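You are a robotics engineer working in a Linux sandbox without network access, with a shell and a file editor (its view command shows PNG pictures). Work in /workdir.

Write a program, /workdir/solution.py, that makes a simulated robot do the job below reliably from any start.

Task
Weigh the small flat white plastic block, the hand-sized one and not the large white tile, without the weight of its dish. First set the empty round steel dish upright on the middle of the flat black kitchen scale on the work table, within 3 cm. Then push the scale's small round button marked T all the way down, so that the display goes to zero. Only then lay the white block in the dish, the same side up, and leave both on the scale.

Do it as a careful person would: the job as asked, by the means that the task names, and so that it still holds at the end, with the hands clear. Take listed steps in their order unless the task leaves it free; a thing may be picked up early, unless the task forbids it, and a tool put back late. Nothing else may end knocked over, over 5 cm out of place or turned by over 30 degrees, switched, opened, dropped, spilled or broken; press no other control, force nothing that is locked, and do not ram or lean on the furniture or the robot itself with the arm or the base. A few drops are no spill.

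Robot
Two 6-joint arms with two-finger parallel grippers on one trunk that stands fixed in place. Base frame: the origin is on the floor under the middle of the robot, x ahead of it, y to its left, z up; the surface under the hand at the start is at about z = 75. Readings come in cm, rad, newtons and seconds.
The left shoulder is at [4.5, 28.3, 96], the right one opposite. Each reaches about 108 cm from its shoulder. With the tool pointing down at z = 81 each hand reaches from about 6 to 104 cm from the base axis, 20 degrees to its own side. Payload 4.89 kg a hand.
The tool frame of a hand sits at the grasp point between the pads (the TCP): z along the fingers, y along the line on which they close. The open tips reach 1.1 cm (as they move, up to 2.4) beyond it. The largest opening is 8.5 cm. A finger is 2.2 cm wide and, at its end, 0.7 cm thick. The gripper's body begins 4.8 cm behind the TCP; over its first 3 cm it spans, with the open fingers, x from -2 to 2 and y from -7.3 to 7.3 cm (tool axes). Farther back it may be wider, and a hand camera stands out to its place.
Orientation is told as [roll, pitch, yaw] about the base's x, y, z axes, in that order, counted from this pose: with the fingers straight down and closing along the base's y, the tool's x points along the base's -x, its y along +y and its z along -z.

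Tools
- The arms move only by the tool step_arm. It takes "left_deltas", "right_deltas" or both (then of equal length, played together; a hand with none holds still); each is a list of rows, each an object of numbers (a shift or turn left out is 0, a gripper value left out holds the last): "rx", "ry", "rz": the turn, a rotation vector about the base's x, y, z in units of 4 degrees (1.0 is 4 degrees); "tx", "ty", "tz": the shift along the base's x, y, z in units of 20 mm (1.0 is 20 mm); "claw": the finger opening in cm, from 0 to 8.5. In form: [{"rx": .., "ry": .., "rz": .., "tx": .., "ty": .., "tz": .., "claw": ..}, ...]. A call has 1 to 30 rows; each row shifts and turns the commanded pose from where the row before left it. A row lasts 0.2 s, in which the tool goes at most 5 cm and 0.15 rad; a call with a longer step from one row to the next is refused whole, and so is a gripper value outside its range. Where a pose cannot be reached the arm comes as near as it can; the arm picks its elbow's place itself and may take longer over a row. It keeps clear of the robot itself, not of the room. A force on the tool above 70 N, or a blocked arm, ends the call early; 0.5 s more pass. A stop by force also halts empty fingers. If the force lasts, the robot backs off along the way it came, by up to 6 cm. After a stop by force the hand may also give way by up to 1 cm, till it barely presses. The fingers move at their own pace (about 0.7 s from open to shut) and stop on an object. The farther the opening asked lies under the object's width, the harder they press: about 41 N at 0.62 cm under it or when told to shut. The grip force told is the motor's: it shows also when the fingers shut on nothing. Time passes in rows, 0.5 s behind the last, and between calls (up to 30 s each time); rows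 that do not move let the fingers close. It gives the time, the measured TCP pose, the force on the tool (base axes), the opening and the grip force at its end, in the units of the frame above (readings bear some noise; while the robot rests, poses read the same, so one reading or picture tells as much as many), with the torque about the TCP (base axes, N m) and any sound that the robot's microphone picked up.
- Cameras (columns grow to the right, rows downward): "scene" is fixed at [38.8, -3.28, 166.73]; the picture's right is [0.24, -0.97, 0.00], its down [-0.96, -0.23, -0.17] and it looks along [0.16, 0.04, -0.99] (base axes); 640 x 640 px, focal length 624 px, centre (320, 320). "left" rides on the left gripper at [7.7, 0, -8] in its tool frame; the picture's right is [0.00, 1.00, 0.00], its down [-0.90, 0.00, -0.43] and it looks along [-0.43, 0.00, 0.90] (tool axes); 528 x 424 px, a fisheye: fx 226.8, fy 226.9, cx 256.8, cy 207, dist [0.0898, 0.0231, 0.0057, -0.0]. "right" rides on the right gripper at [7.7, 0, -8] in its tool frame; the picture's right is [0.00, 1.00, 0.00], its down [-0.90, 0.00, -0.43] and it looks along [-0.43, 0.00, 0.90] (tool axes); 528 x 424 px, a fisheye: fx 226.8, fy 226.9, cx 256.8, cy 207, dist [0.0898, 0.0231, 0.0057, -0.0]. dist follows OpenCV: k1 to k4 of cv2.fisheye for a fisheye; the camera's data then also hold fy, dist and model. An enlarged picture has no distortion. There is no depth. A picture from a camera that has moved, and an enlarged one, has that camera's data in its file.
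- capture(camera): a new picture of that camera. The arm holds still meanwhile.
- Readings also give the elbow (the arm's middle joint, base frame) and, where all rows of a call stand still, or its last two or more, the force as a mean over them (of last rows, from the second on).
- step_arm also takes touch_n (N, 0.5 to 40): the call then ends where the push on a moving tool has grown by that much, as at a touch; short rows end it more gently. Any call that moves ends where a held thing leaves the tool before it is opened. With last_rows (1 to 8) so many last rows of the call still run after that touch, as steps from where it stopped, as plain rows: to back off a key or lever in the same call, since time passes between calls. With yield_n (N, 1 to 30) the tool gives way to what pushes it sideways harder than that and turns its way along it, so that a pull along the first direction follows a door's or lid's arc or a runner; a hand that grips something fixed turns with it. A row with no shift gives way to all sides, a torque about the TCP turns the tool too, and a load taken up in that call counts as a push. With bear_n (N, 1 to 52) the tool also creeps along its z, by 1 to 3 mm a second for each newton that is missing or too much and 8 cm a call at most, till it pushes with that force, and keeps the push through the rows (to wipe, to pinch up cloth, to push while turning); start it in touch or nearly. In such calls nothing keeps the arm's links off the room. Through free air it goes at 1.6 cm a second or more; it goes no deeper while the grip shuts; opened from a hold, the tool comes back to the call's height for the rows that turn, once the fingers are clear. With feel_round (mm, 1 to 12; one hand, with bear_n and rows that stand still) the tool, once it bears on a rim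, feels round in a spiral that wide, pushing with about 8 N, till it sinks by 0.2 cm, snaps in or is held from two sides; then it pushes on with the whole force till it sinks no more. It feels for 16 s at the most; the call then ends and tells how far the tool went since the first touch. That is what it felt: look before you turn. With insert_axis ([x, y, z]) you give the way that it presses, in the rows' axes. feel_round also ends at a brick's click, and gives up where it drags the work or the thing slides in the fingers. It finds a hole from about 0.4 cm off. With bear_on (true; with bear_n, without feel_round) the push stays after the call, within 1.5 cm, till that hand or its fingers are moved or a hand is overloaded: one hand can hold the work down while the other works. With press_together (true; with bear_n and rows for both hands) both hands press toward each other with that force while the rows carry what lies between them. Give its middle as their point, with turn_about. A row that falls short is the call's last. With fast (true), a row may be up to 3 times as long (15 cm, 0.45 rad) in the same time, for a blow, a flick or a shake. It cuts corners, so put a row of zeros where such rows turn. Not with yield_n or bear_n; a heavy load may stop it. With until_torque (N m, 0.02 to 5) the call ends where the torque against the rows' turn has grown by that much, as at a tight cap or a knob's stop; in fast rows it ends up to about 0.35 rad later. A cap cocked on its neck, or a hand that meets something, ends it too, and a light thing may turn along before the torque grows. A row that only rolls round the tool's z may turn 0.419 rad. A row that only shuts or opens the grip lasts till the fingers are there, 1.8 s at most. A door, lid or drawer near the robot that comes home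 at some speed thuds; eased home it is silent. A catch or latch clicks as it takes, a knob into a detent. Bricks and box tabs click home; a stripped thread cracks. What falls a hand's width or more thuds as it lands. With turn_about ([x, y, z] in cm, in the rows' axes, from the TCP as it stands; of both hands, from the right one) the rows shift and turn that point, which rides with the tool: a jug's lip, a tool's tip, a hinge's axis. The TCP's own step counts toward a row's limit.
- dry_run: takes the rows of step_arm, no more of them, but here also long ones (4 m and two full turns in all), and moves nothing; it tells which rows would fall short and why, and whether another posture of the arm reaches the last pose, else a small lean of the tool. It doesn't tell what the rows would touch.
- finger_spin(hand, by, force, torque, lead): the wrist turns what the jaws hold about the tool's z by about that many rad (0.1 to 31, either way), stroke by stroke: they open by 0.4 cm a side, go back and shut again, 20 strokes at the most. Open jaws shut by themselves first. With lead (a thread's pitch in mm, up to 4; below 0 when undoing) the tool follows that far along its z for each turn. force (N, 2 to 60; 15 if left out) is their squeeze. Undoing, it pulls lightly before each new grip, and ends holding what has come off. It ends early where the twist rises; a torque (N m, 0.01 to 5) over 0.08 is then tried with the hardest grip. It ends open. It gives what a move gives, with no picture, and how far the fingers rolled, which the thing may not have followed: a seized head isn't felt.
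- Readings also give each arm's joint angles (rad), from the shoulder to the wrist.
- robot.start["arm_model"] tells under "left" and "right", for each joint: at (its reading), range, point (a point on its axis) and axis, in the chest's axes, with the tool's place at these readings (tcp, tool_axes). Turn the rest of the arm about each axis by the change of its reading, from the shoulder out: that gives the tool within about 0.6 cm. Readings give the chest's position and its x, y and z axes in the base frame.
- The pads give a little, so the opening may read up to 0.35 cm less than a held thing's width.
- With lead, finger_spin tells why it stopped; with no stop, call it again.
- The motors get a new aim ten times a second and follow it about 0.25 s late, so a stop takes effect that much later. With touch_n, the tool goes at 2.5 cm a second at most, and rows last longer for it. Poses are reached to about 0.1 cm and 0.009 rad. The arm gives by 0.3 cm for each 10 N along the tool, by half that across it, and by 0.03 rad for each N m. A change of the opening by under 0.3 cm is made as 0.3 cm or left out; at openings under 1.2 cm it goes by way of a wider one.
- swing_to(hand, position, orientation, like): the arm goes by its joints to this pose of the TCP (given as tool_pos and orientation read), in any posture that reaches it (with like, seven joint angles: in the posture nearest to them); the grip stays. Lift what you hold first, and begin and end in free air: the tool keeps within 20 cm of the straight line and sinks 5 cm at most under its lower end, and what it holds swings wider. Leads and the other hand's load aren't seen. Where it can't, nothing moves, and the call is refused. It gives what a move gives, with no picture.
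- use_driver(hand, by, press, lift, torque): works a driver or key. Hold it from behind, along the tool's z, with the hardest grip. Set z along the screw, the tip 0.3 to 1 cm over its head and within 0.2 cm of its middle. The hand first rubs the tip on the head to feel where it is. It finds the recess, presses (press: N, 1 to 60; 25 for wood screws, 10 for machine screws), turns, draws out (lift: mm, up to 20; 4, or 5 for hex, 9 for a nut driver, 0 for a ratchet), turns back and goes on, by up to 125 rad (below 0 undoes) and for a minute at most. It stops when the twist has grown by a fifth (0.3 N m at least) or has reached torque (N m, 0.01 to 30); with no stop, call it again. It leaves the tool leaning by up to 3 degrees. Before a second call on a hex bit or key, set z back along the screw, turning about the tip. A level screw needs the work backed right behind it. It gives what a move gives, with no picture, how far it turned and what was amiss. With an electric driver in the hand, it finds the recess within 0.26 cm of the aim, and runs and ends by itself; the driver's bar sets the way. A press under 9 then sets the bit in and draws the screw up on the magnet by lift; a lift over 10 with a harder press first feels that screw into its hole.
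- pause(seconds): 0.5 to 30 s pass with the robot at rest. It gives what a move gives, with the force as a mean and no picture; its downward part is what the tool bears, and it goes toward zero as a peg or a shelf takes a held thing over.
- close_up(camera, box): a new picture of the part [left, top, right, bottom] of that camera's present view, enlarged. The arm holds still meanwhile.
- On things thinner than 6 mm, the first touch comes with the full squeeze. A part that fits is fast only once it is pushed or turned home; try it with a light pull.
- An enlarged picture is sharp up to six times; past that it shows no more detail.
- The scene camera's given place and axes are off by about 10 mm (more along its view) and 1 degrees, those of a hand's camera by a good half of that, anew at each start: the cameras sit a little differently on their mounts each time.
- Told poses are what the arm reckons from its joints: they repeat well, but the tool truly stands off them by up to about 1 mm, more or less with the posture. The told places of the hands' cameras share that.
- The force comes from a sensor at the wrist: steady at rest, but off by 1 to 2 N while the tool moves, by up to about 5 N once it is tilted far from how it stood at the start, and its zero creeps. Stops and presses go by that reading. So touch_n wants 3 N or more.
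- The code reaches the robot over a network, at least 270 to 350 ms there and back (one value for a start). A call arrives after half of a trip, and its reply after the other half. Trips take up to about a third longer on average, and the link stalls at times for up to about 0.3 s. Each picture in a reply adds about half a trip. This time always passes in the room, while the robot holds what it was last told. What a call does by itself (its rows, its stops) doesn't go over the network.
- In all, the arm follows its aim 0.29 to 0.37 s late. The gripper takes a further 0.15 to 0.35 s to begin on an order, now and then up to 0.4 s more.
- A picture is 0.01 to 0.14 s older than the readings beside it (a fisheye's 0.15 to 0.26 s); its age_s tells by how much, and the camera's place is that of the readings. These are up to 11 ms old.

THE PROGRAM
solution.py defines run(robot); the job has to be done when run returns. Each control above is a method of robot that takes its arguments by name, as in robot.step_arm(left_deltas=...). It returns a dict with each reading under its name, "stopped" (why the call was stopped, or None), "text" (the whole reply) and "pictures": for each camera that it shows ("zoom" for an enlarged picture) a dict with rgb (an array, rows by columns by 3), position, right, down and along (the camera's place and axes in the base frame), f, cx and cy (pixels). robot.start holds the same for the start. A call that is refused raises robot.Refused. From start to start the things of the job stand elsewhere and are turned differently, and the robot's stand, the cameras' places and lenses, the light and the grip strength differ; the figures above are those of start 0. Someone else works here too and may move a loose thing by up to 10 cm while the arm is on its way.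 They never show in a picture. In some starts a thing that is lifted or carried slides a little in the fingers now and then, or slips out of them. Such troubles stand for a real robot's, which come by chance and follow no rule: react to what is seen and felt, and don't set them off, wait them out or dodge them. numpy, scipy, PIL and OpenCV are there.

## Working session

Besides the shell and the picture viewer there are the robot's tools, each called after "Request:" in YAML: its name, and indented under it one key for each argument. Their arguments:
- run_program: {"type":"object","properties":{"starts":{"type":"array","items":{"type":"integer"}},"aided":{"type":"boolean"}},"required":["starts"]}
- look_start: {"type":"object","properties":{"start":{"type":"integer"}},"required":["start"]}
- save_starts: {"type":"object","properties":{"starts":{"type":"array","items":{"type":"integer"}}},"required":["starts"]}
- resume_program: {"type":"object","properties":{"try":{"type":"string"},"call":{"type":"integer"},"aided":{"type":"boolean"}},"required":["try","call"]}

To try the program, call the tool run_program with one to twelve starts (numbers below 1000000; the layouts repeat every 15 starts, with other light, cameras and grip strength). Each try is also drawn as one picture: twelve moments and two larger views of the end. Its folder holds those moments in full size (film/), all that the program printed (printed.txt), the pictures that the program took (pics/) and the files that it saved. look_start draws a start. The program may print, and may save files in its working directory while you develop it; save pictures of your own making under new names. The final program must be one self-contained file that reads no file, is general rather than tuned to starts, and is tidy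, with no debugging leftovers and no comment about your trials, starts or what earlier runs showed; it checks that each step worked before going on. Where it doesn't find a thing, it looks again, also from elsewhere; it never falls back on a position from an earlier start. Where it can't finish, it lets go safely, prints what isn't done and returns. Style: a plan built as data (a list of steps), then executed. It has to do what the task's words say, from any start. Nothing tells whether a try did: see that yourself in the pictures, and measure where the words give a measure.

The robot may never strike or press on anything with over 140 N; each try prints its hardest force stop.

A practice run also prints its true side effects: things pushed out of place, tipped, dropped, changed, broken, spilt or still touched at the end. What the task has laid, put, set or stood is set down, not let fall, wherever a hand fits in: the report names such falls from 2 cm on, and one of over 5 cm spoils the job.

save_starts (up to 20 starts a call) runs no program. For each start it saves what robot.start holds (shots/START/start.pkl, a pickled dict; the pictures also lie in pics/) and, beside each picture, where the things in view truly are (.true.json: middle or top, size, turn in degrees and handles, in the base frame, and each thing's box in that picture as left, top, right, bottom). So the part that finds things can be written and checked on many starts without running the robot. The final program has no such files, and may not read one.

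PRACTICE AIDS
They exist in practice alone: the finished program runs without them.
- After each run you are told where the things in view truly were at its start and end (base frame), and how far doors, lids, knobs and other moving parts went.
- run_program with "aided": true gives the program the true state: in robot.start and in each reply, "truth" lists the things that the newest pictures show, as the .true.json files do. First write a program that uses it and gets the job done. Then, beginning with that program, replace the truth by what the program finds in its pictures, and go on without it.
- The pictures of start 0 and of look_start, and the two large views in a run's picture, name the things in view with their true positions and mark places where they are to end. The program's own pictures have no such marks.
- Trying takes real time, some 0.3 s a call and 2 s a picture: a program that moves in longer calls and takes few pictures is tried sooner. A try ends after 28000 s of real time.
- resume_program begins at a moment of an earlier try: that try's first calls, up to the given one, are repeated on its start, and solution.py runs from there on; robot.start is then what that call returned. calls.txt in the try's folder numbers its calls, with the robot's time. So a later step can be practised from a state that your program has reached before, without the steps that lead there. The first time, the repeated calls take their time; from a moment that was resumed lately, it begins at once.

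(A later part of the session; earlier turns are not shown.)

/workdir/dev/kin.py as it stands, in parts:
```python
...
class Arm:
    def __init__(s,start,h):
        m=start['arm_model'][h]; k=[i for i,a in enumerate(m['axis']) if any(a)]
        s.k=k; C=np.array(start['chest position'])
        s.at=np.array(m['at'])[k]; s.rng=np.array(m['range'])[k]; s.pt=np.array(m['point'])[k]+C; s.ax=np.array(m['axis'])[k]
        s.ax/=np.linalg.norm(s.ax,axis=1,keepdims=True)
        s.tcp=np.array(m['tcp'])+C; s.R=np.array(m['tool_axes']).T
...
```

```bash
cd /workdir; cat > dev/p0.py <<'E'
"""Weigh the white block: dish onto the scale, tare, block into the dish.

Lengths are in cm and poses are 4 x 4 matrices in the robot's base frame.
"""
from collections import namedtuple
from itertools import combinations, product

import cv2
import numpy as np
from scipy.optimize import least_squares
from scipy.spatial.transform import Rotation

HANDS = ("left", "right")
TABLE = 75.0
UP = np.array([0.0, 0.0, 1.0])
X, Y, Z = np.eye(3)


# ---------------------------------------------------------------- geometry

def turn(axis, degrees=None):
    """Rotation about an axis, or by a rotation vector if no angle is given."""
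    vector = np.array(axis, float) * (1.0 if degrees is None else np.radians(degrees))
    return cv2.Rodrigues(vector)[0]


def frame(position=(0, 0, 0), rotation=np.eye(3)):
    pose = np.eye(4)
    pose[:3, :3], pose[:3, 3] = rotation, position
    return pose


def flat(x, y, z, yaw=0.0):
    return frame((x, y, z), turn(Z, yaw))


def tool(position, yaw=0.0, lean=0.0):
    """Hand pose with the fingers down; a positive lean tips it towards its camera."""
    return frame(position, turn(Z, yaw) @ turn(Y, -lean) @ np.diag([-1.0, 1.0, -1.0]))


def shifted(pose, offset):
    return frame(pose[:3, 3] + offset, pose[:3, :3])


def apply(pose, points):
    return np.asarray(points, float) @ pose[:3, :3].T + pose[:3, 3]


def difference(start, end):
    """Shift and rotation vector that lead from one pose to another."""
    spin = Rotation.from_matrix(end[:3, :3] @ start[:3, :3].T).as_rotvec()
    return end[:3, 3] - start[:3, 3], spin


def nudged(pose, shift, spin):
    return frame(pose[:3, 3] + shift, turn(spin) @ pose[:3, :3])


def yaw_of(pose):
    return np.degrees(np.arctan2(pose[1, 0], pose[0, 0]))


def tilt_of(pose):
    return np.degrees(np.arccos(np.clip(pose[2, 2], -1, 1)))


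def apart(a, b):
    """Level distance between two poses."""
    return np.linalg.norm(a[:2, 3] - b[:2, 3])


def tip_reach(opening):
    """How far the finger tips stand beyond the TCP; they swing on 5.7 cm links."""
    return np.sqrt(5.7 ** 2 - (opening / 2 - 0.62) ** 2) - 3.3


def corners(low, high):
    return np.array(list(product(*zip(low, high))), float)

E
cat > dev/p1.py <<'E'

# ---------------------------------------------------------------- pictures

class View:
    """A picture from a hand camera, with the hand's own fingers masked out."""

    def __init__(self, picture, hand_pose, opening, mount=np.zeros(6)):
        self.picture, self.hand_pose, self.opening = picture, hand_pose, opening
        self.focal = np.array([picture["f"], picture.get("fy", picture["f"])])
        self.middle = np.array([picture["cx"], picture["cy"]])
        self.dist = picture.get("dist") if picture.get("model") == "fisheye" else None
        axes = np.array([picture[key] for key in ("right", "down", "along")], float).T
        self.told = frame(picture["position"], Rotation.from_matrix(axes).as_matrix())
        self.pose = self.mounted(mount)
        self.rgb = picture["rgb"].astype(np.float32)
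        self.valid = self.unmasked()

    def mounted(self, mount):
        return self.told @ frame(mount[:3], turn(mount[3:]))

    def local(self, points):
        return (np.asarray(points, float) - self.pose[:3, 3]) @ self.pose[:3, :3]

    def project(self, points):
        local = self.local(points)
        radius = np.hypot(local[..., 0], local[..., 1]) + 1e-9
        angle = np.arctan2(radius, local[..., 2])
        if self.dist is None:
            bent = np.tan(np.minimum(angle, 1.5))
        else:
            bent = angle * np.polyval([*self.dist[::-1], 1.0], angle ** 2)
        return local[..., :2] * (bent / radius)[..., None] * self.focal + self.middle

    def unmasked(self):
        height, width = self.rgb.shape[:2]
        valid = np.zeros((height, width), np.uint8)
        if self.dist is None:
            valid[2:-2, 2:-2] = 1
        else:
            lit = cv2.blur(self.rgb.max(axis=2), (5, 5))[:height // 3] > 12
            rows, columns = np.nonzero(lit)
            reach = np.percentile(np.hypot(columns - self.middle[0], rows - self.middle[1]), 99.5)
            cv2.circle(valid, tuple(int(v) for v in self.middle), int(reach) - 4, 1, -1)
            valid[:2] = valid[-2:] = valid[:, :2] = valid[:, -2:] = 0
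        half, tip = self.opening / 2, tip_reach(self.opening)
        parts = [corners((-2, -2.5, -9), (2, 2.5, -6.5))]
        for side in (-1, 1):
            parts += [corners((-1.3, side * (half - 0.15), tip - 4), (1.3, side * (half + 1), tip + 0.25)),
                      np.r_[corners((-2, side * (half - 0.4), tip - 4), (2, side * (half + 3.3), tip - 3.4)),
                            corners((-2, side * 0.3, -8), (2, side * 7.5, -6))]]
        for part in parts:
            hull = cv2.convexHull(self.project(apply(self.hand_pose, part)).astype(np.int32))
            cv2.fillConvexPoly(valid, hull, 0)
        return valid

    def sample(self, points):
        """Colours at a 2-D array of points in the room, and which of them are in view."""
        pixels = self.project(points).astype(np.float32)
        return (cv2.remap(self.rgb, pixels, None, cv2.INTER_LINEAR),
                cv2.remap(self.valid, pixels, None, cv2.INTER_NEAREST) > 0)


def level_grid(area, height, cell):
    """Points of a level plane; rows run along x and columns along y."""
    x, y = np.meshgrid(np.arange(area[0], area[1], cell), np.arange(area[2], area[3], cell), indexing="ij")
    return np.stack([x, y, np.full_like(x, height)], axis=-1)


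def redness(rgb):
    return np.log((rgb[..., 0] + 8) / (rgb[..., 1:].mean(axis=-1) + 8))


def calibrate(views):
    """Error of a hand camera's mount, from marks on the table seen in several pictures."""
    x, y = np.mean([view.hand_pose[:2, 3] for view in views], axis=0)
    cell, area = 0.1, (x - 4, x + 44, y - 28, y + 28)
    grid = level_grid(area, TABLE + 0.6, cell)
    sift, marks = cv2.SIFT_create(1500, contrastThreshold=0.01), []
    for view in views:
        rgb, seen = view.sample(grid)
        grey = np.sqrt(np.clip(rgb.mean(axis=2), 0, 255) * 255).astype(np.uint8)
        keys, looks = sift.detectAndCompute(grey, cv2.erode(seen.astype(np.uint8), np.ones((13, 13))))
        keep = [i for i, key in enumerate(keys) if key.size < 12]
        spots = np.array([keys[i].pt[::-1] for i in keep]).reshape(-1, 2) - 0.25
        marks.append((grid[0, 0] + np.pad(spots * cell, ((0, 0), (0, 1))), looks[keep] if keep else None))
    pairs = []
    for a, b in combinations(range(len(views)), 2):
        (spots_a, looks_a), (spots_b, looks_b) = marks[a], marks[b]
        if min(len(spots_a), len(spots_b)) < 2:
            continue
        near = np.linalg.norm(spots_a[:, None] - spots_b, axis=2) < 5
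        found = [(best[0].queryIdx, best[0].trainIdx)
                 for best in cv2.BFMatcher().knnMatch(looks_a, looks_b, 2, mask=near.astype(np.uint8))
                 if len(best) == 2 and best[0].distance < min(0.7 * best[1].distance, 230)]
        if found:
            i, j = np.array(found).T
            rays = views[a].local(spots_a[i]), views[b].local(spots_b[j])
            pairs.append((a, b, *(ray / np.linalg.norm(ray, axis=1, keepdims=True) for ray in rays)))
    if not pairs:
        return None

    def misses(mount):
        poses, found = [view.mounted(mount) for view in views], []
        for a, b, rays_a, rays_b in pairs:
            rays_a, rays_b = rays_a @ poses[a][:3, :3].T, rays_b @ poses[b][:3, :3].T
            base = poses[b][:3, 3] - poses[a][:3, 3]
            size = np.hypot(*(np.linalg.norm(np.cross(base, rays), axis=1) for rays in (rays_a, rays_b)))
            found.append(np.cross(rays_a, rays_b) @ base / size)
        return np.concatenate(found) * views[0].focal[0]

    mount, expected = np.zeros(6), np.repeat([0.6, 0.012], 3)
    for spread in (4.0, 1.5, 0.6):
        mount = least_squares(lambda m: np.r_[misses(m), m / expected], mount,
                              loss="cauchy", f_scale=spread, x_scale=expected).x
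    agree = np.abs(misses(mount)) < 1.2
    if DEBUG: print(len(agree), agree.sum(), np.median(np.abs(misses(mount))).round(2), [len(p[2]) for p in pairs])
    return mount if agree.sum() >= 60 and agree.mean() > 0.4 else None

E
cat > dev/data.py <<'E'
import pickle,glob,time,sys
DEBUG=True
for f in ['p0','p1']+(['p2'] if glob.glob('dev/p2.py') else []): exec(compile(open(f'dev/{f}.py').read(),f,'exec'))
np.set_printoptions(precision=2,suppress=True,linewidth=160)
STARTS=[1,4,8,9,13,17,20,22,26,29]
def load(s,mounts=None):
    log=pickle.load(open(f'runs/006_start{s}/log.pkl','rb')); V={'left':[],'right':[]}; T={}
    for tag,h,rep in log:
        V[h].append(View(rep['pictures'][h],frame(*rep['tool']),8.5,np.zeros(6) if mounts is None else mounts[s][h]))
        tr=rep['truth']; 
        for t in (tr if isinstance(tr,list) else tr['things']): T[t['name']]=t
    return V,T
E
cat > dev/t3.py <<'E'
exec(open('dev/data.py').read())
M={}
for s in STARTS:
    V,T=load(s); M[s]={}
    for h in V:
        t=time.time(); m=calibrate(V[h]); M[s][h]=m
        print('   ',s,h,m[:3],np.degrees(m[3:]),round(time.time()-t,1))
pickle.dump(M,open('dev/mounts.pkl','wb'))
V,T=load(8,M)
cv2.imwrite('dev/v.png',np.vstack([np.hstack([(v.rgb*(0.4+0.6*v.valid[...,None]))[:,:,::-1] for v in V[h][:4]]) for h in V]))
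E
python3 dev/t3.py
```

```text
256 217 0.21 [17, 23, 24, 41, 23, 19, 25, 19, 40, 25]
    1 left [ 0.15 -0.33  0.13] [-0.83 -0.03 -0.75] 0.4
197 153 0.32 [16, 16, 13, 32, 19, 15, 22, 13, 27, 24]
    1 right [0.23 0.19 0.23] [-0.3   0.45  0.05] 0.4
942 833 0.23 [92, 61, 88, 115, 76, 92, 126, 81, 92, 119]
    4 left [ 0.59  0.92 -0.48] [-0.21 -0.39 -0.95] 0.8
278 209 0.35 [12, 17, 15, 41, 37, 18, 36, 26, 44, 32]
    4 right [-0.26  0.04 -0.06] [ 0.09 -0.03  0.27] 0.4
793 677 0.15 [72, 54, 72, 121, 66, 93, 100, 57, 76, 82]
    8 left [ 0.24 -0.06 -0.45] [0.2  0.11 0.14] 0.5
197 159 0.31 [10, 16, 12, 37, 7, 17, 28, 13, 32, 25]
    8 right [ 0.08  0.   -0.  ] [ 0.07 -0.03 -0.06] 0.3
422 331 0.35 [40, 38, 45, 63, 37, 32, 49, 30, 51, 37]
    9 left [ 0.23  0.81 -0.96] [-0.03  0.1  -0.2 ] 0.6
464 331 0.42 [37, 40, 37, 55, 51, 32, 39, 50, 68, 55]
    9 right [-0.27 -0.14  0.69] [-0.29  0.17 -0.36] 0.6
1071 991 0.19 [94, 92, 91, 149, 97, 93, 138, 84, 136, 97]
    13 left [-0.44  0.38 -0.92] [-0.07  0.24 -0.31] 0.5
465 373 0.25 [28, 35, 28, 62, 42, 37, 62, 41, 93, 37]
    13 right [0.4  0.32 0.31] [-0.3  -0.17  0.53] 0.5
560 448 0.24 [50, 46, 40, 83, 46, 42, 72, 49, 81, 51]
    17 left [-0.29 -0.23  0.35] [-0.39  0.46 -0.33] 0.5
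312 243 0.22 [24, 23, 17, 54, 21, 29, 39, 16, 36, 53]
    17 right [ 0.3  -0.05 -0.25] [-0.05 -0.02 -0.04] 0.4
692 611 0.16 [80, 55, 65, 79, 63, 54, 95, 46, 85, 70]
    20 left [ 0.02 -0.26 -1.49] [-0.14 -0.11 -0.05] 0.4
328 251 0.27 [18, 22, 17, 41, 29, 14, 23, 54, 66, 44]
    20 right [0.39 0.21 1.13] [ 0.43 -0.23 -0.22] 0.4
374 277 0.37 [38, 43, 42, 40, 31, 20, 46, 35, 40, 39]
    22 left [-0.49  0.11 -0.57] [0.34 0.32 0.28] 0.8
305 199 0.5 [20, 33, 31, 48, 22, 20, 29, 24, 43, 35]
    22 right [ 0.09 -0.29 -0.56] [ 0.03 -0.53 -0.  ] 0.5
658 580 0.18 [58, 54, 57, 97, 64, 47, 83, 51, 85, 62]
    26 left [0.58 0.11 1.63] [-0.74 -0.1   0.23] 0.5
264 211 0.3 [23, 25, 22, 35, 25, 8, 24, 22, 53, 27]
    26 right [0.17 0.22 0.27] [-0.58  0.04 -0.22] 0.4
801 703 0.17 [87, 65, 81, 104, 71, 56, 98, 52, 116, 71]
    29 left [ 0.93 -0.63  1.31] [0.22 0.73 0.5 ] 0.5
256 188 0.36 [15, 27, 7, 35, 27, 10, 24, 25, 47, 39]
    29 right [-0.55 -0.45 -0.09] [-0.74  0.12 -0.33] 0.4[ WARN:0@11.395] global loadsave.cpp:1063 imwrite_ Unsupported depth image for selected encoder is fallbacked to CV_8U.
```

```bash
cd /workdir; ls; ls dev runs shots; cat dev/p0.py; cat dev/p1.py
```

```text
dev
pics
runs
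shots
solution.py
start0
dev:
base.py
cam.py
data.py
h0.png
h1.png
kin.py
m0.png
m1.png
m2.png
mont.py
mont2.py
mounts.pkl
p0.py
p1.py
show.py
summ.py
t1.py
t2.py
t3.py
v.png

runs:
002_start0
003_start0
004_start3
005_start3
006_start1
006_start13
006_start17
006_start20
006_start22
006_start26
006_start29
006_start4
006_start8
006_start9

shots:
0
1
10
11
12
13
14
15
16
17
18
19
2
3
4
5
6
7
8
9
"""Weigh the white block: dish onto the scale, tare, block into the dish.

Lengths are in cm and poses are 4 x 4 matrices in the robot's base frame.
"""
from collections import namedtuple
from itertools import combinations, product

import cv2
import numpy as np
from scipy.optimize import least_squares
from scipy.spatial.transform import Rotation

HANDS = ("left", "right")
TABLE = 75.0
UP = np.array([0.0, 0.0, 1.0])
X, Y, Z = np.eye(3)


# ---------------------------------------------------------------- geometry

def turn(axis, degrees=None):
    """Rotation about an axis, or by a rotation vector if no angle is given."""
    vector = np.array(axis, float) * (1.0 if degrees is None else np.radians(degrees))
    return cv2.Rodrigues(vector)[0]


def frame(position=(0, 0, 0), rotation=np.eye(3)):
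    pose = np.eye(4)
    pose[:3, :3], pose[:3, 3] = rotation, position
    return pose


def flat(x, y, z, yaw=0.0):
    return frame((x, y, z), turn(Z, yaw))


def tool(position, yaw=0.0, lean=0.0):
    """Hand pose with the fingers down; a positive lean tips it towards its camera."""
    return frame(position, turn(Z, yaw) @ turn(Y, -lean) @ np.diag([-1.0, 1.0, -1.0]))


def shifted(pose, offset):
    return frame(pose[:3, 3] + offset, pose[:3, :3])


def apply(pose, points):
    return np.asarray(points, float) @ pose[:3, :3].T + pose[:3, 3]


def difference(start, end):
    """Shift and rotation vector that lead from one pose to another."""
    spin = Rotation.from_matrix(end[:3, :3] @ start[:3, :3].T).as_rotvec()
    return end[:3, 3] - start[:3, 3], spin


def nudged(pose, shift, spin):
    return frame(pose[:3, 3] + shift, turn(spin) @ pose[:3, :3])


def yaw_of(pose):
    return np.degrees(np.arctan2(pose[1, 0], pose[0, 0]))


def tilt_of(pose):
    return np.degrees(np.arccos(np.clip(pose[2, 2], -1, 1)))


def apart(a, b):
    """Level distance between two poses."""
    return np.linalg.norm(a[:2, 3] - b[:2, 3])


def tip_reach(opening):
    """How far the finger tips stand beyond the TCP; they swing on 5.7 cm links."""
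    return np.sqrt(5.7 ** 2 - (opening / 2 - 0.62) ** 2) - 3.3


def corners(low, high):
    return np.array(list(product(*zip(low, high))), float)


# ---------------------------------------------------------------- pictures

class View:
    """A picture from a hand camera, with the hand's own fingers masked out."""

    def __init__(self, picture, hand_pose, opening, mount=np.zeros(6)):
        self.picture, self.hand_pose, self.opening = picture, hand_pose, opening
        self.focal = np.array([picture["f"], picture.get("fy", picture["f"])])
        self.middle = np.array([picture["cx"], picture["cy"]])
        self.dist = picture.get("dist") if picture.get("model") == "fisheye" else None
        axes = np.array([picture[key] for key in ("right", "down", "along")], float).T
        self.told = frame(picture["position"], Rotation.from_matrix(axes).as_matrix())
        self.pose = self.mounted(mount)
        self.rgb = picture["rgb"].astype(np.float32)
        self.valid = self.unmasked()

    def mounted(self, mount):
        return self.told @ frame(mount[:3], turn(mount[3:]))

    def local(self, points):
        return (np.asarray(points, float) - self.pose[:3, 3]) @ self.pose[:3, :3]

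    def project(self, points):
        local = self.local(points)
        radius = np.hypot(local[..., 0], local[..., 1]) + 1e-9
        angle = np.arctan2(radius, local[..., 2])
        if self.dist is None:
            bent = np.tan(np.minimum(angle, 1.5))
        else:
            bent = angle * np.polyval([*self.dist[::-1], 1.0], angle ** 2)
        return local[..., :2] * (bent / radius)[..., None] * self.focal + self.middle

    def unmasked(self):
        height, width = self.rgb.shape[:2]
        valid = np.zeros((height, width), np.uint8)
        if self.dist is None:
            valid[2:-2, 2:-2] = 1
        else:
            lit = cv2.blur(self.rgb.max(axis=2), (5, 5))[:height // 3] > 12
            rows, columns = np.nonzero(lit)
            reach = np.percentile(np.hypot(columns - self.middle[0], rows - self.middle[1]), 99.5)
            cv2.circle(valid, tuple(int(v) for v in self.middle), int(reach) - 4, 1, -1)
            valid[:2] = valid[-2:] = valid[:, :2] = valid[:, -2:] = 0
        half, tip = self.opening / 2, tip_reach(self.opening)
        parts = [corners((-2, -2.5, -9), (2, 2.5, -6.5))]
        for side in (-1, 1):
            parts += [corners((-1.3, side * (half - 0.15), tip - 4), (1.3, side * (half + 1), tip + 0.25)),
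                      np.r_[corners((-2, side * (half - 0.4), tip - 4), (2, side * (half + 3.3), tip - 3.4)),
                            corners((-2, side * 0.3, -8), (2, side * 7.5, -6))]]
        for part in parts:
            hull = cv2.convexHull(self.project(apply(self.hand_pose, part)).astype(np.int32))
            cv2.fillConvexPoly(valid, hull, 0)
        return valid

    def sample(self, points):
        """Colours at a 2-D array of points in the room, and which of them are in view."""
        pixels = self.project(points).astype(np.float32)
        return (cv2.remap(self.rgb, pixels, None, cv2.INTER_LINEAR),
                cv2.remap(self.valid, pixels, None, cv2.INTER_NEAREST) > 0)


def level_grid(area, height, cell):
    """Points of a level plane; rows run along x and columns along y."""
    x, y = np.meshgrid(np.arange(area[0], area[1], cell), np.arange(area[2], area[3], cell), indexing="ij")
    return np.stack([x, y, np.full_like(x, height)], axis=-1)


def redness(rgb):
    return np.log((rgb[..., 0] + 8) / (rgb[..., 1:].mean(axis=-1) + 8))


def calibrate(views):
    """Error of a hand camera's mount, from marks on the table seen in several pictures."""
    x, y = np.mean([view.hand_pose[:2, 3] for view in views], axis=0)
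    cell, area = 0.1, (x - 4, x + 44, y - 28, y + 28)
    grid = level_grid(area, TABLE + 0.6, cell)
    sift, marks = cv2.SIFT_create(1500, contrastThreshold=0.01), []
    for view in views:
        rgb, seen = view.sample(grid)
        grey = np.sqrt(np.clip(rgb.mean(axis=2), 0, 255) * 255).astype(np.uint8)
        keys, looks = sift.detectAndCompute(grey, cv2.erode(seen.astype(np.uint8), np.ones((13, 13))))
        keep = [i for i, key in enumerate(keys) if key.size < 12]
        spots = np.array([keys[i].pt[::-1] for i in keep]).reshape(-1, 2) - 0.25
        marks.append((grid[0, 0] + np.pad(spots * cell, ((0, 0), (0, 1))), looks[keep] if keep else None))
    pairs = []
    for a, b in combinations(range(len(views)), 2):
        (spots_a, looks_a), (spots_b, looks_b) = marks[a], marks[b]
        if min(len(spots_a), len(spots_b)) < 2:
            continue
        near = np.linalg.norm(spots_a[:, None] - spots_b, axis=2) < 5
        found = [(best[0].queryIdx, best[0].trainIdx)
                 for best in cv2.BFMatcher().knnMatch(looks_a, looks_b, 2, mask=near.astype(np.uint8))
                 if len(best) == 2 and best[0].distance < min(0.7 * best[1].distance, 230)]
        if found:
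            i, j = np.array(found).T
            rays = views[a].local(spots_a[i]), views[b].local(spots_b[j])
            pairs.append((a, b, *(ray / np.linalg.norm(ray, axis=1, keepdims=True) for ray in rays)))
    if not pairs:
        return None

    def misses(mount):
        poses, found = [view.mounted(mount) for view in views], []
        for a, b, rays_a, rays_b in pairs:
            rays_a, rays_b = rays_a @ poses[a][:3, :3].T, rays_b @ poses[b][:3, :3].T
            base = poses[b][:3, 3] - poses[a][:3, 3]
            size = np.hypot(*(np.linalg.norm(np.cross(base, rays), axis=1) for rays in (rays_a, rays_b)))
            found.append(np.cross(rays_a, rays_b) @ base / size)
        return np.concatenate(found) * views[0].focal[0]

    mount, expected = np.zeros(6), np.repeat([0.6, 0.012], 3)
    for spread in (4.0, 1.5, 0.6):
        mount = least_squares(lambda m: np.r_[misses(m), m / expected], mount,
                              loss="cauchy", f_scale=spread, x_scale=expected).x
    agree = np.abs(misses(mount)) < 1.2
    if DEBUG: print(len(agree), agree.sum(), np.median(np.abs(misses(mount))).round(2), [len(p[2]) for p in pairs])
    return mount if agree.sum() >= 60 and agree.mean() > 0.4 else None
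```

```bash
cd /workdir; cat dev/data.py dev/t3.py dev/kin.py dev/show.py dev/base.py; cat solution.py; nproc; free -g
```

```text
import pickle,glob,time,sys
DEBUG=True
for f in ['p0','p1']+(['p2'] if glob.glob('dev/p2.py') else []): exec(compile(open(f'dev/{f}.py').read(),f,'exec'))
np.set_printoptions(precision=2,suppress=True,linewidth=160)
STARTS=[1,4,8,9,13,17,20,22,26,29]
def load(s,mounts=None):
    log=pickle.load(open(f'runs/006_start{s}/log.pkl','rb')); V={'left':[],'right':[]}; T={}
    for tag,h,rep in log:
        V[h].append(View(rep['pictures'][h],frame(*rep['tool']),8.5,np.zeros(6) if mounts is None else mounts[s][h]))
        tr=rep['truth']; 
        for t in (tr if isinstance(tr,list) else tr['things']): T[t['name']]=t
    return V,T
exec(open('dev/data.py').read())
M={}
for s in STARTS:
    V,T=load(s); M[s]={}
    for h in V:
        t=time.time(); m=calibrate(V[h]); M[s][h]=m
        print('   ',s,h,m[:3],np.degrees(m[3:]),round(time.time()-t,1))
pickle.dump(M,open('dev/mounts.pkl','wb'))
V,T=load(8,M)
cv2.imwrite('dev/v.png',np.vstack([np.hstack([(v.rgb*(0.4+0.6*v.valid[...,None]))[:,:,::-1] for v in V[h][:4]]) for h in V]))
import numpy as np, pickle
from scipy.spatial.transform import Rotation as Rot
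R0=np.diag([-1.,1,-1])
def ori(rpy): return Rot.from_euler('xyz',rpy).as_matrix()@R0
def pose(yaw=0,pitch=0,roll=0): return ori(np.radians([roll,pitch,yaw]))
class Arm:
    def __init__(s,start,h):
        m=start['arm_model'][h]; k=[i for i,a in enumerate(m['axis']) if any(a)]
        s.k=k; C=np.array(start['chest position'])
        s.at=np.array(m['at'])[k]; s.rng=np.array(m['range'])[k]; s.pt=np.array(m['point'])[k]+C; s.ax=np.array(m['axis'])[k]
        s.ax/=np.linalg.norm(s.ax,axis=1,keepdims=True)
        s.tcp=np.array(m['tcp'])+C; s.R=np.array(m['tool_axes']).T
    def fk(s,q):
        R=np.eye(3); t=np.zeros(3); P=[];A=[]
        for p,a,d in zip(s.pt,s.ax,q-s.at):
            P.append(R@p+t); A.append(R@a)
            Q=Rot.from_rotvec(a*d).as_matrix(); t=t+R@(p-Q@p); R=R@Q
        return R@s.tcp+t,R@s.R,np.array(P),np.array(A)
    def ik(s,p,R,q):
        q=np.array(q,float)
        for _ in range(60):
            t,Q,P,A=s.fk(q)
            e=np.r_[p-t,30*Rot.from_matrix(R@Q.T).as_rotvec()]
            if np.linalg.norm(e)<0.05: return q,P
            J=np.r_[np.cross(A,t-P).T,30*A.T]
            d=np.linalg.solve(J.T@J+np.eye(6),J.T@e); q=np.clip(q+d*min(1,0.4/np.abs(d).max()),s.rng[:,0],s.rng[:,1])
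        return None,None
import cv2,numpy as np,sys,glob
d=sys.argv[1]; cols=int(sys.argv[2]); size=int(sys.argv[3]); n=sys.argv[4:]
ims=[]
for k in n:
    f=sorted(glob.glob(f'{d}/pics/{k}*.png'))[0]
    im=cv2.imread(f); s=size/im.shape[1]; im=cv2.resize(im,None,fx=s,fy=s,interpolation=cv2.INTER_CUBIC)
    im=(255*(im/255.)**0.8).astype(np.uint8)
    cv2.putText(im,f.split('/')[-1],(5,20),0,0.6,(0,255,255),2); ims.append(im)
H=max(i.shape[0] for i in ims)
ims=[np.pad(i,((0,H-i.shape[0]),(0,0),(0,0))) for i in ims]
while len(ims)%cols: ims.append(np.zeros_like(ims[0]))
cv2.imwrite('dev/v.png',np.vstack([np.hstack(ims[i:i+cols]) for i in range(0,len(ims),cols)]))
import numpy as np, cv2, pickle
from scipy.spatial.transform import Rotation as Rot
R0=np.diag([-1.,1,-1])
def ori(rpy): return Rot.from_euler('xyz',rpy).as_matrix()@R0
def pose(yaw=0,pitch=0,roll=0): return ori(np.radians([roll,pitch,yaw]))
class Rig:
    def __init__(s,robot):
        s.r=robot; s.last=dict(robot.start); s.log=[]
    def upd(s,rep):
        s.last.update(rep); return rep
    def pos(s,h): return np.array(s.last[h+'_tool_pos'],float)
    def rot(s,h): return ori(s.last[h+'_orientation'])
    def move(s,h,p=None,R=None,claw=None,step=3.0,turn=0.14,hold=0,**kw):
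        p0,Ra=s.pos(h),s.rot(h)
        d=np.zeros(3) if p is None else np.array(p,float)-p0
        w=np.zeros(3) if R is None else Rot.from_matrix(R@Ra.T).as_rotvec()
        n=max(1,int(np.ceil(max(np.linalg.norm(d)/step,np.linalg.norm(w)/turn))))
        row=dict(zip(['tx','ty','tz','rx','ry','rz'],map(float,np.r_[d/n/2,np.degrees(w)/n/4])))
        if claw is not None: row['claw']=claw
        rows=[row]*n+[{'tx':0.}]*hold
        for i in range(0,len(rows),30):
            rep=s.upd(s.r.step_arm(**{h+'_deltas':rows[i:i+30]},**kw))
            if rep['stopped']: print('STOP',rep['stopped']); break
        print(h,'->',np.round(p,1) if p is not None else None,'at',rep[h+'_tool_pos'],rep[h+'_orientation'],'F',rep[h+'_ft_force'],'T',rep[h+'_ft_torque'],'w',rep[h+'_gripper_width'],rep[h+'_finger_force'],'t',rep['time_s'],list(rep.get('pictures',{})))
        return rep
    def snap(s,c,tag='',box=None):
        rep=s.r.capture(camera=c) if box is None else s.r.close_up(camera=c,box=box)
        s.upd(rep); s.log.append((tag,c,rep)); return rep
    def save(s): pickle.dump(s.log,open('log.pkl','wb'))
import numpy as np, cv2, pickle
from scipy.spatial.transform import Rotation as Rot
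R0=np.diag([-1.,1,-1])
def ori(rpy): return Rot.from_euler('xyz',rpy).as_matrix()@R0
def pose(yaw=0,pitch=0,roll=0): return ori(np.radians([roll,pitch,yaw]))
class Rig:
    def __init__(s,robot):
        s.r=robot; s.last=dict(robot.start); s.log=[]
    def upd(s,rep):
        s.last.update(rep); return rep
    def pos(s,h): return np.array(s.last[h+'_tool_pos'],float)
    def rot(s,h): return ori(s.last[h+'_orientation'])
    def move(s,h,p=None,R=None,claw=None,step=3.0,turn=0.14,hold=0,**kw):
        p0,Ra=s.pos(h),s.rot(h)
        d=np.zeros(3) if p is None else np.array(p,float)-p0
        w=np.zeros(3) if R is None else Rot.from_matrix(R@Ra.T).as_rotvec()
        n=max(1,int(np.ceil(max(np.linalg.norm(d)/step,np.linalg.norm(w)/turn))))
        row=dict(zip(['tx','ty','tz','rx','ry','rz'],map(float,np.r_[d/n/2,np.degrees(w)/n/4])))
        if claw is not None: row['claw']=claw
        rows=[row]*n+[{'tx':0.}]*hold
        for i in range(0,len(rows),30):
            rep=s.upd(s.r.step_arm(**{h+'_deltas':rows[i:i+30]},**kw))
            if rep['stopped']: print('STOP',rep['stopped']); break
        print(h,'->',np.round(p,1) if p is not None else None,'at',rep[h+'_tool_pos'],rep[h+'_orientation'],'F',rep[h+'_ft_force'],'T',rep[h+'_ft_torque'],'w',rep[h+'_gripper_width'],rep[h+'_finger_force'],'t',rep['time_s'],list(rep.get('pictures',{})))
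        return rep
    def snap(s,c,tag='',box=None):
        rep=s.r.capture(camera=c) if box is None else s.r.close_up(camera=c,box=box)
        s.upd(rep); s.log.append((tag,c,rep)); return rep
    def save(s): pickle.dump(s.log,open('log.pkl','wb'))
def both(g,goals,step=3.5,turn=0.14):
    D={}
    for h,(p,R) in goals.items():
        D[h]=(np.array(p,float)-g.pos(h),Rot.from_matrix(R@g.rot(h).T).as_rotvec())
    n=max(int(np.ceil(max(np.linalg.norm(d)/step,np.linalg.norm(w)/turn))) for d,w in D.values())
    kw={h+'_deltas':[dict(zip(['tx','ty','tz','rx','ry','rz'],map(float,np.r_[d/n/2,np.degrees(w)/n/4])))]*n+[{'tx':0.}]*2 for h,(d,w) in D.items()}
    rep=g.upd(g.r.step_arm(**kw))
    print(rep['stopped'],[(rep[h+'_tool_pos'],rep[h+'_orientation']) for h in goals])
def run(robot):
    g=Rig(robot)
    both(g,{h:([45,g.pos(h)[1],max(102,g.pos(h)[2])],pose()) for h in ('left','right')})
    for x,dy,z,yaw,pitch in [(44,0,102,0,-15),(48,8,92,-55,-10),(50,0,88,0,5),(48,-6,92,55,-10),(49,2,96,0,-38)]:
        both(g,{'left':([x,22+dy,z],pose(yaw,pitch)),'right':([x,-18+dy,z],pose(yaw,pitch))})
        for h in ('left','right'):
            rep=dict(g.snap(h,'cal')); rep['tool']=(g.pos(h),g.rot(h)); g.log[-1]=('cal',h,rep)
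    g.save()
2
               total        used        free      shared  buff/cache   available
Mem:               3           0           3           0           0           3
Swap:              0           0           0
```

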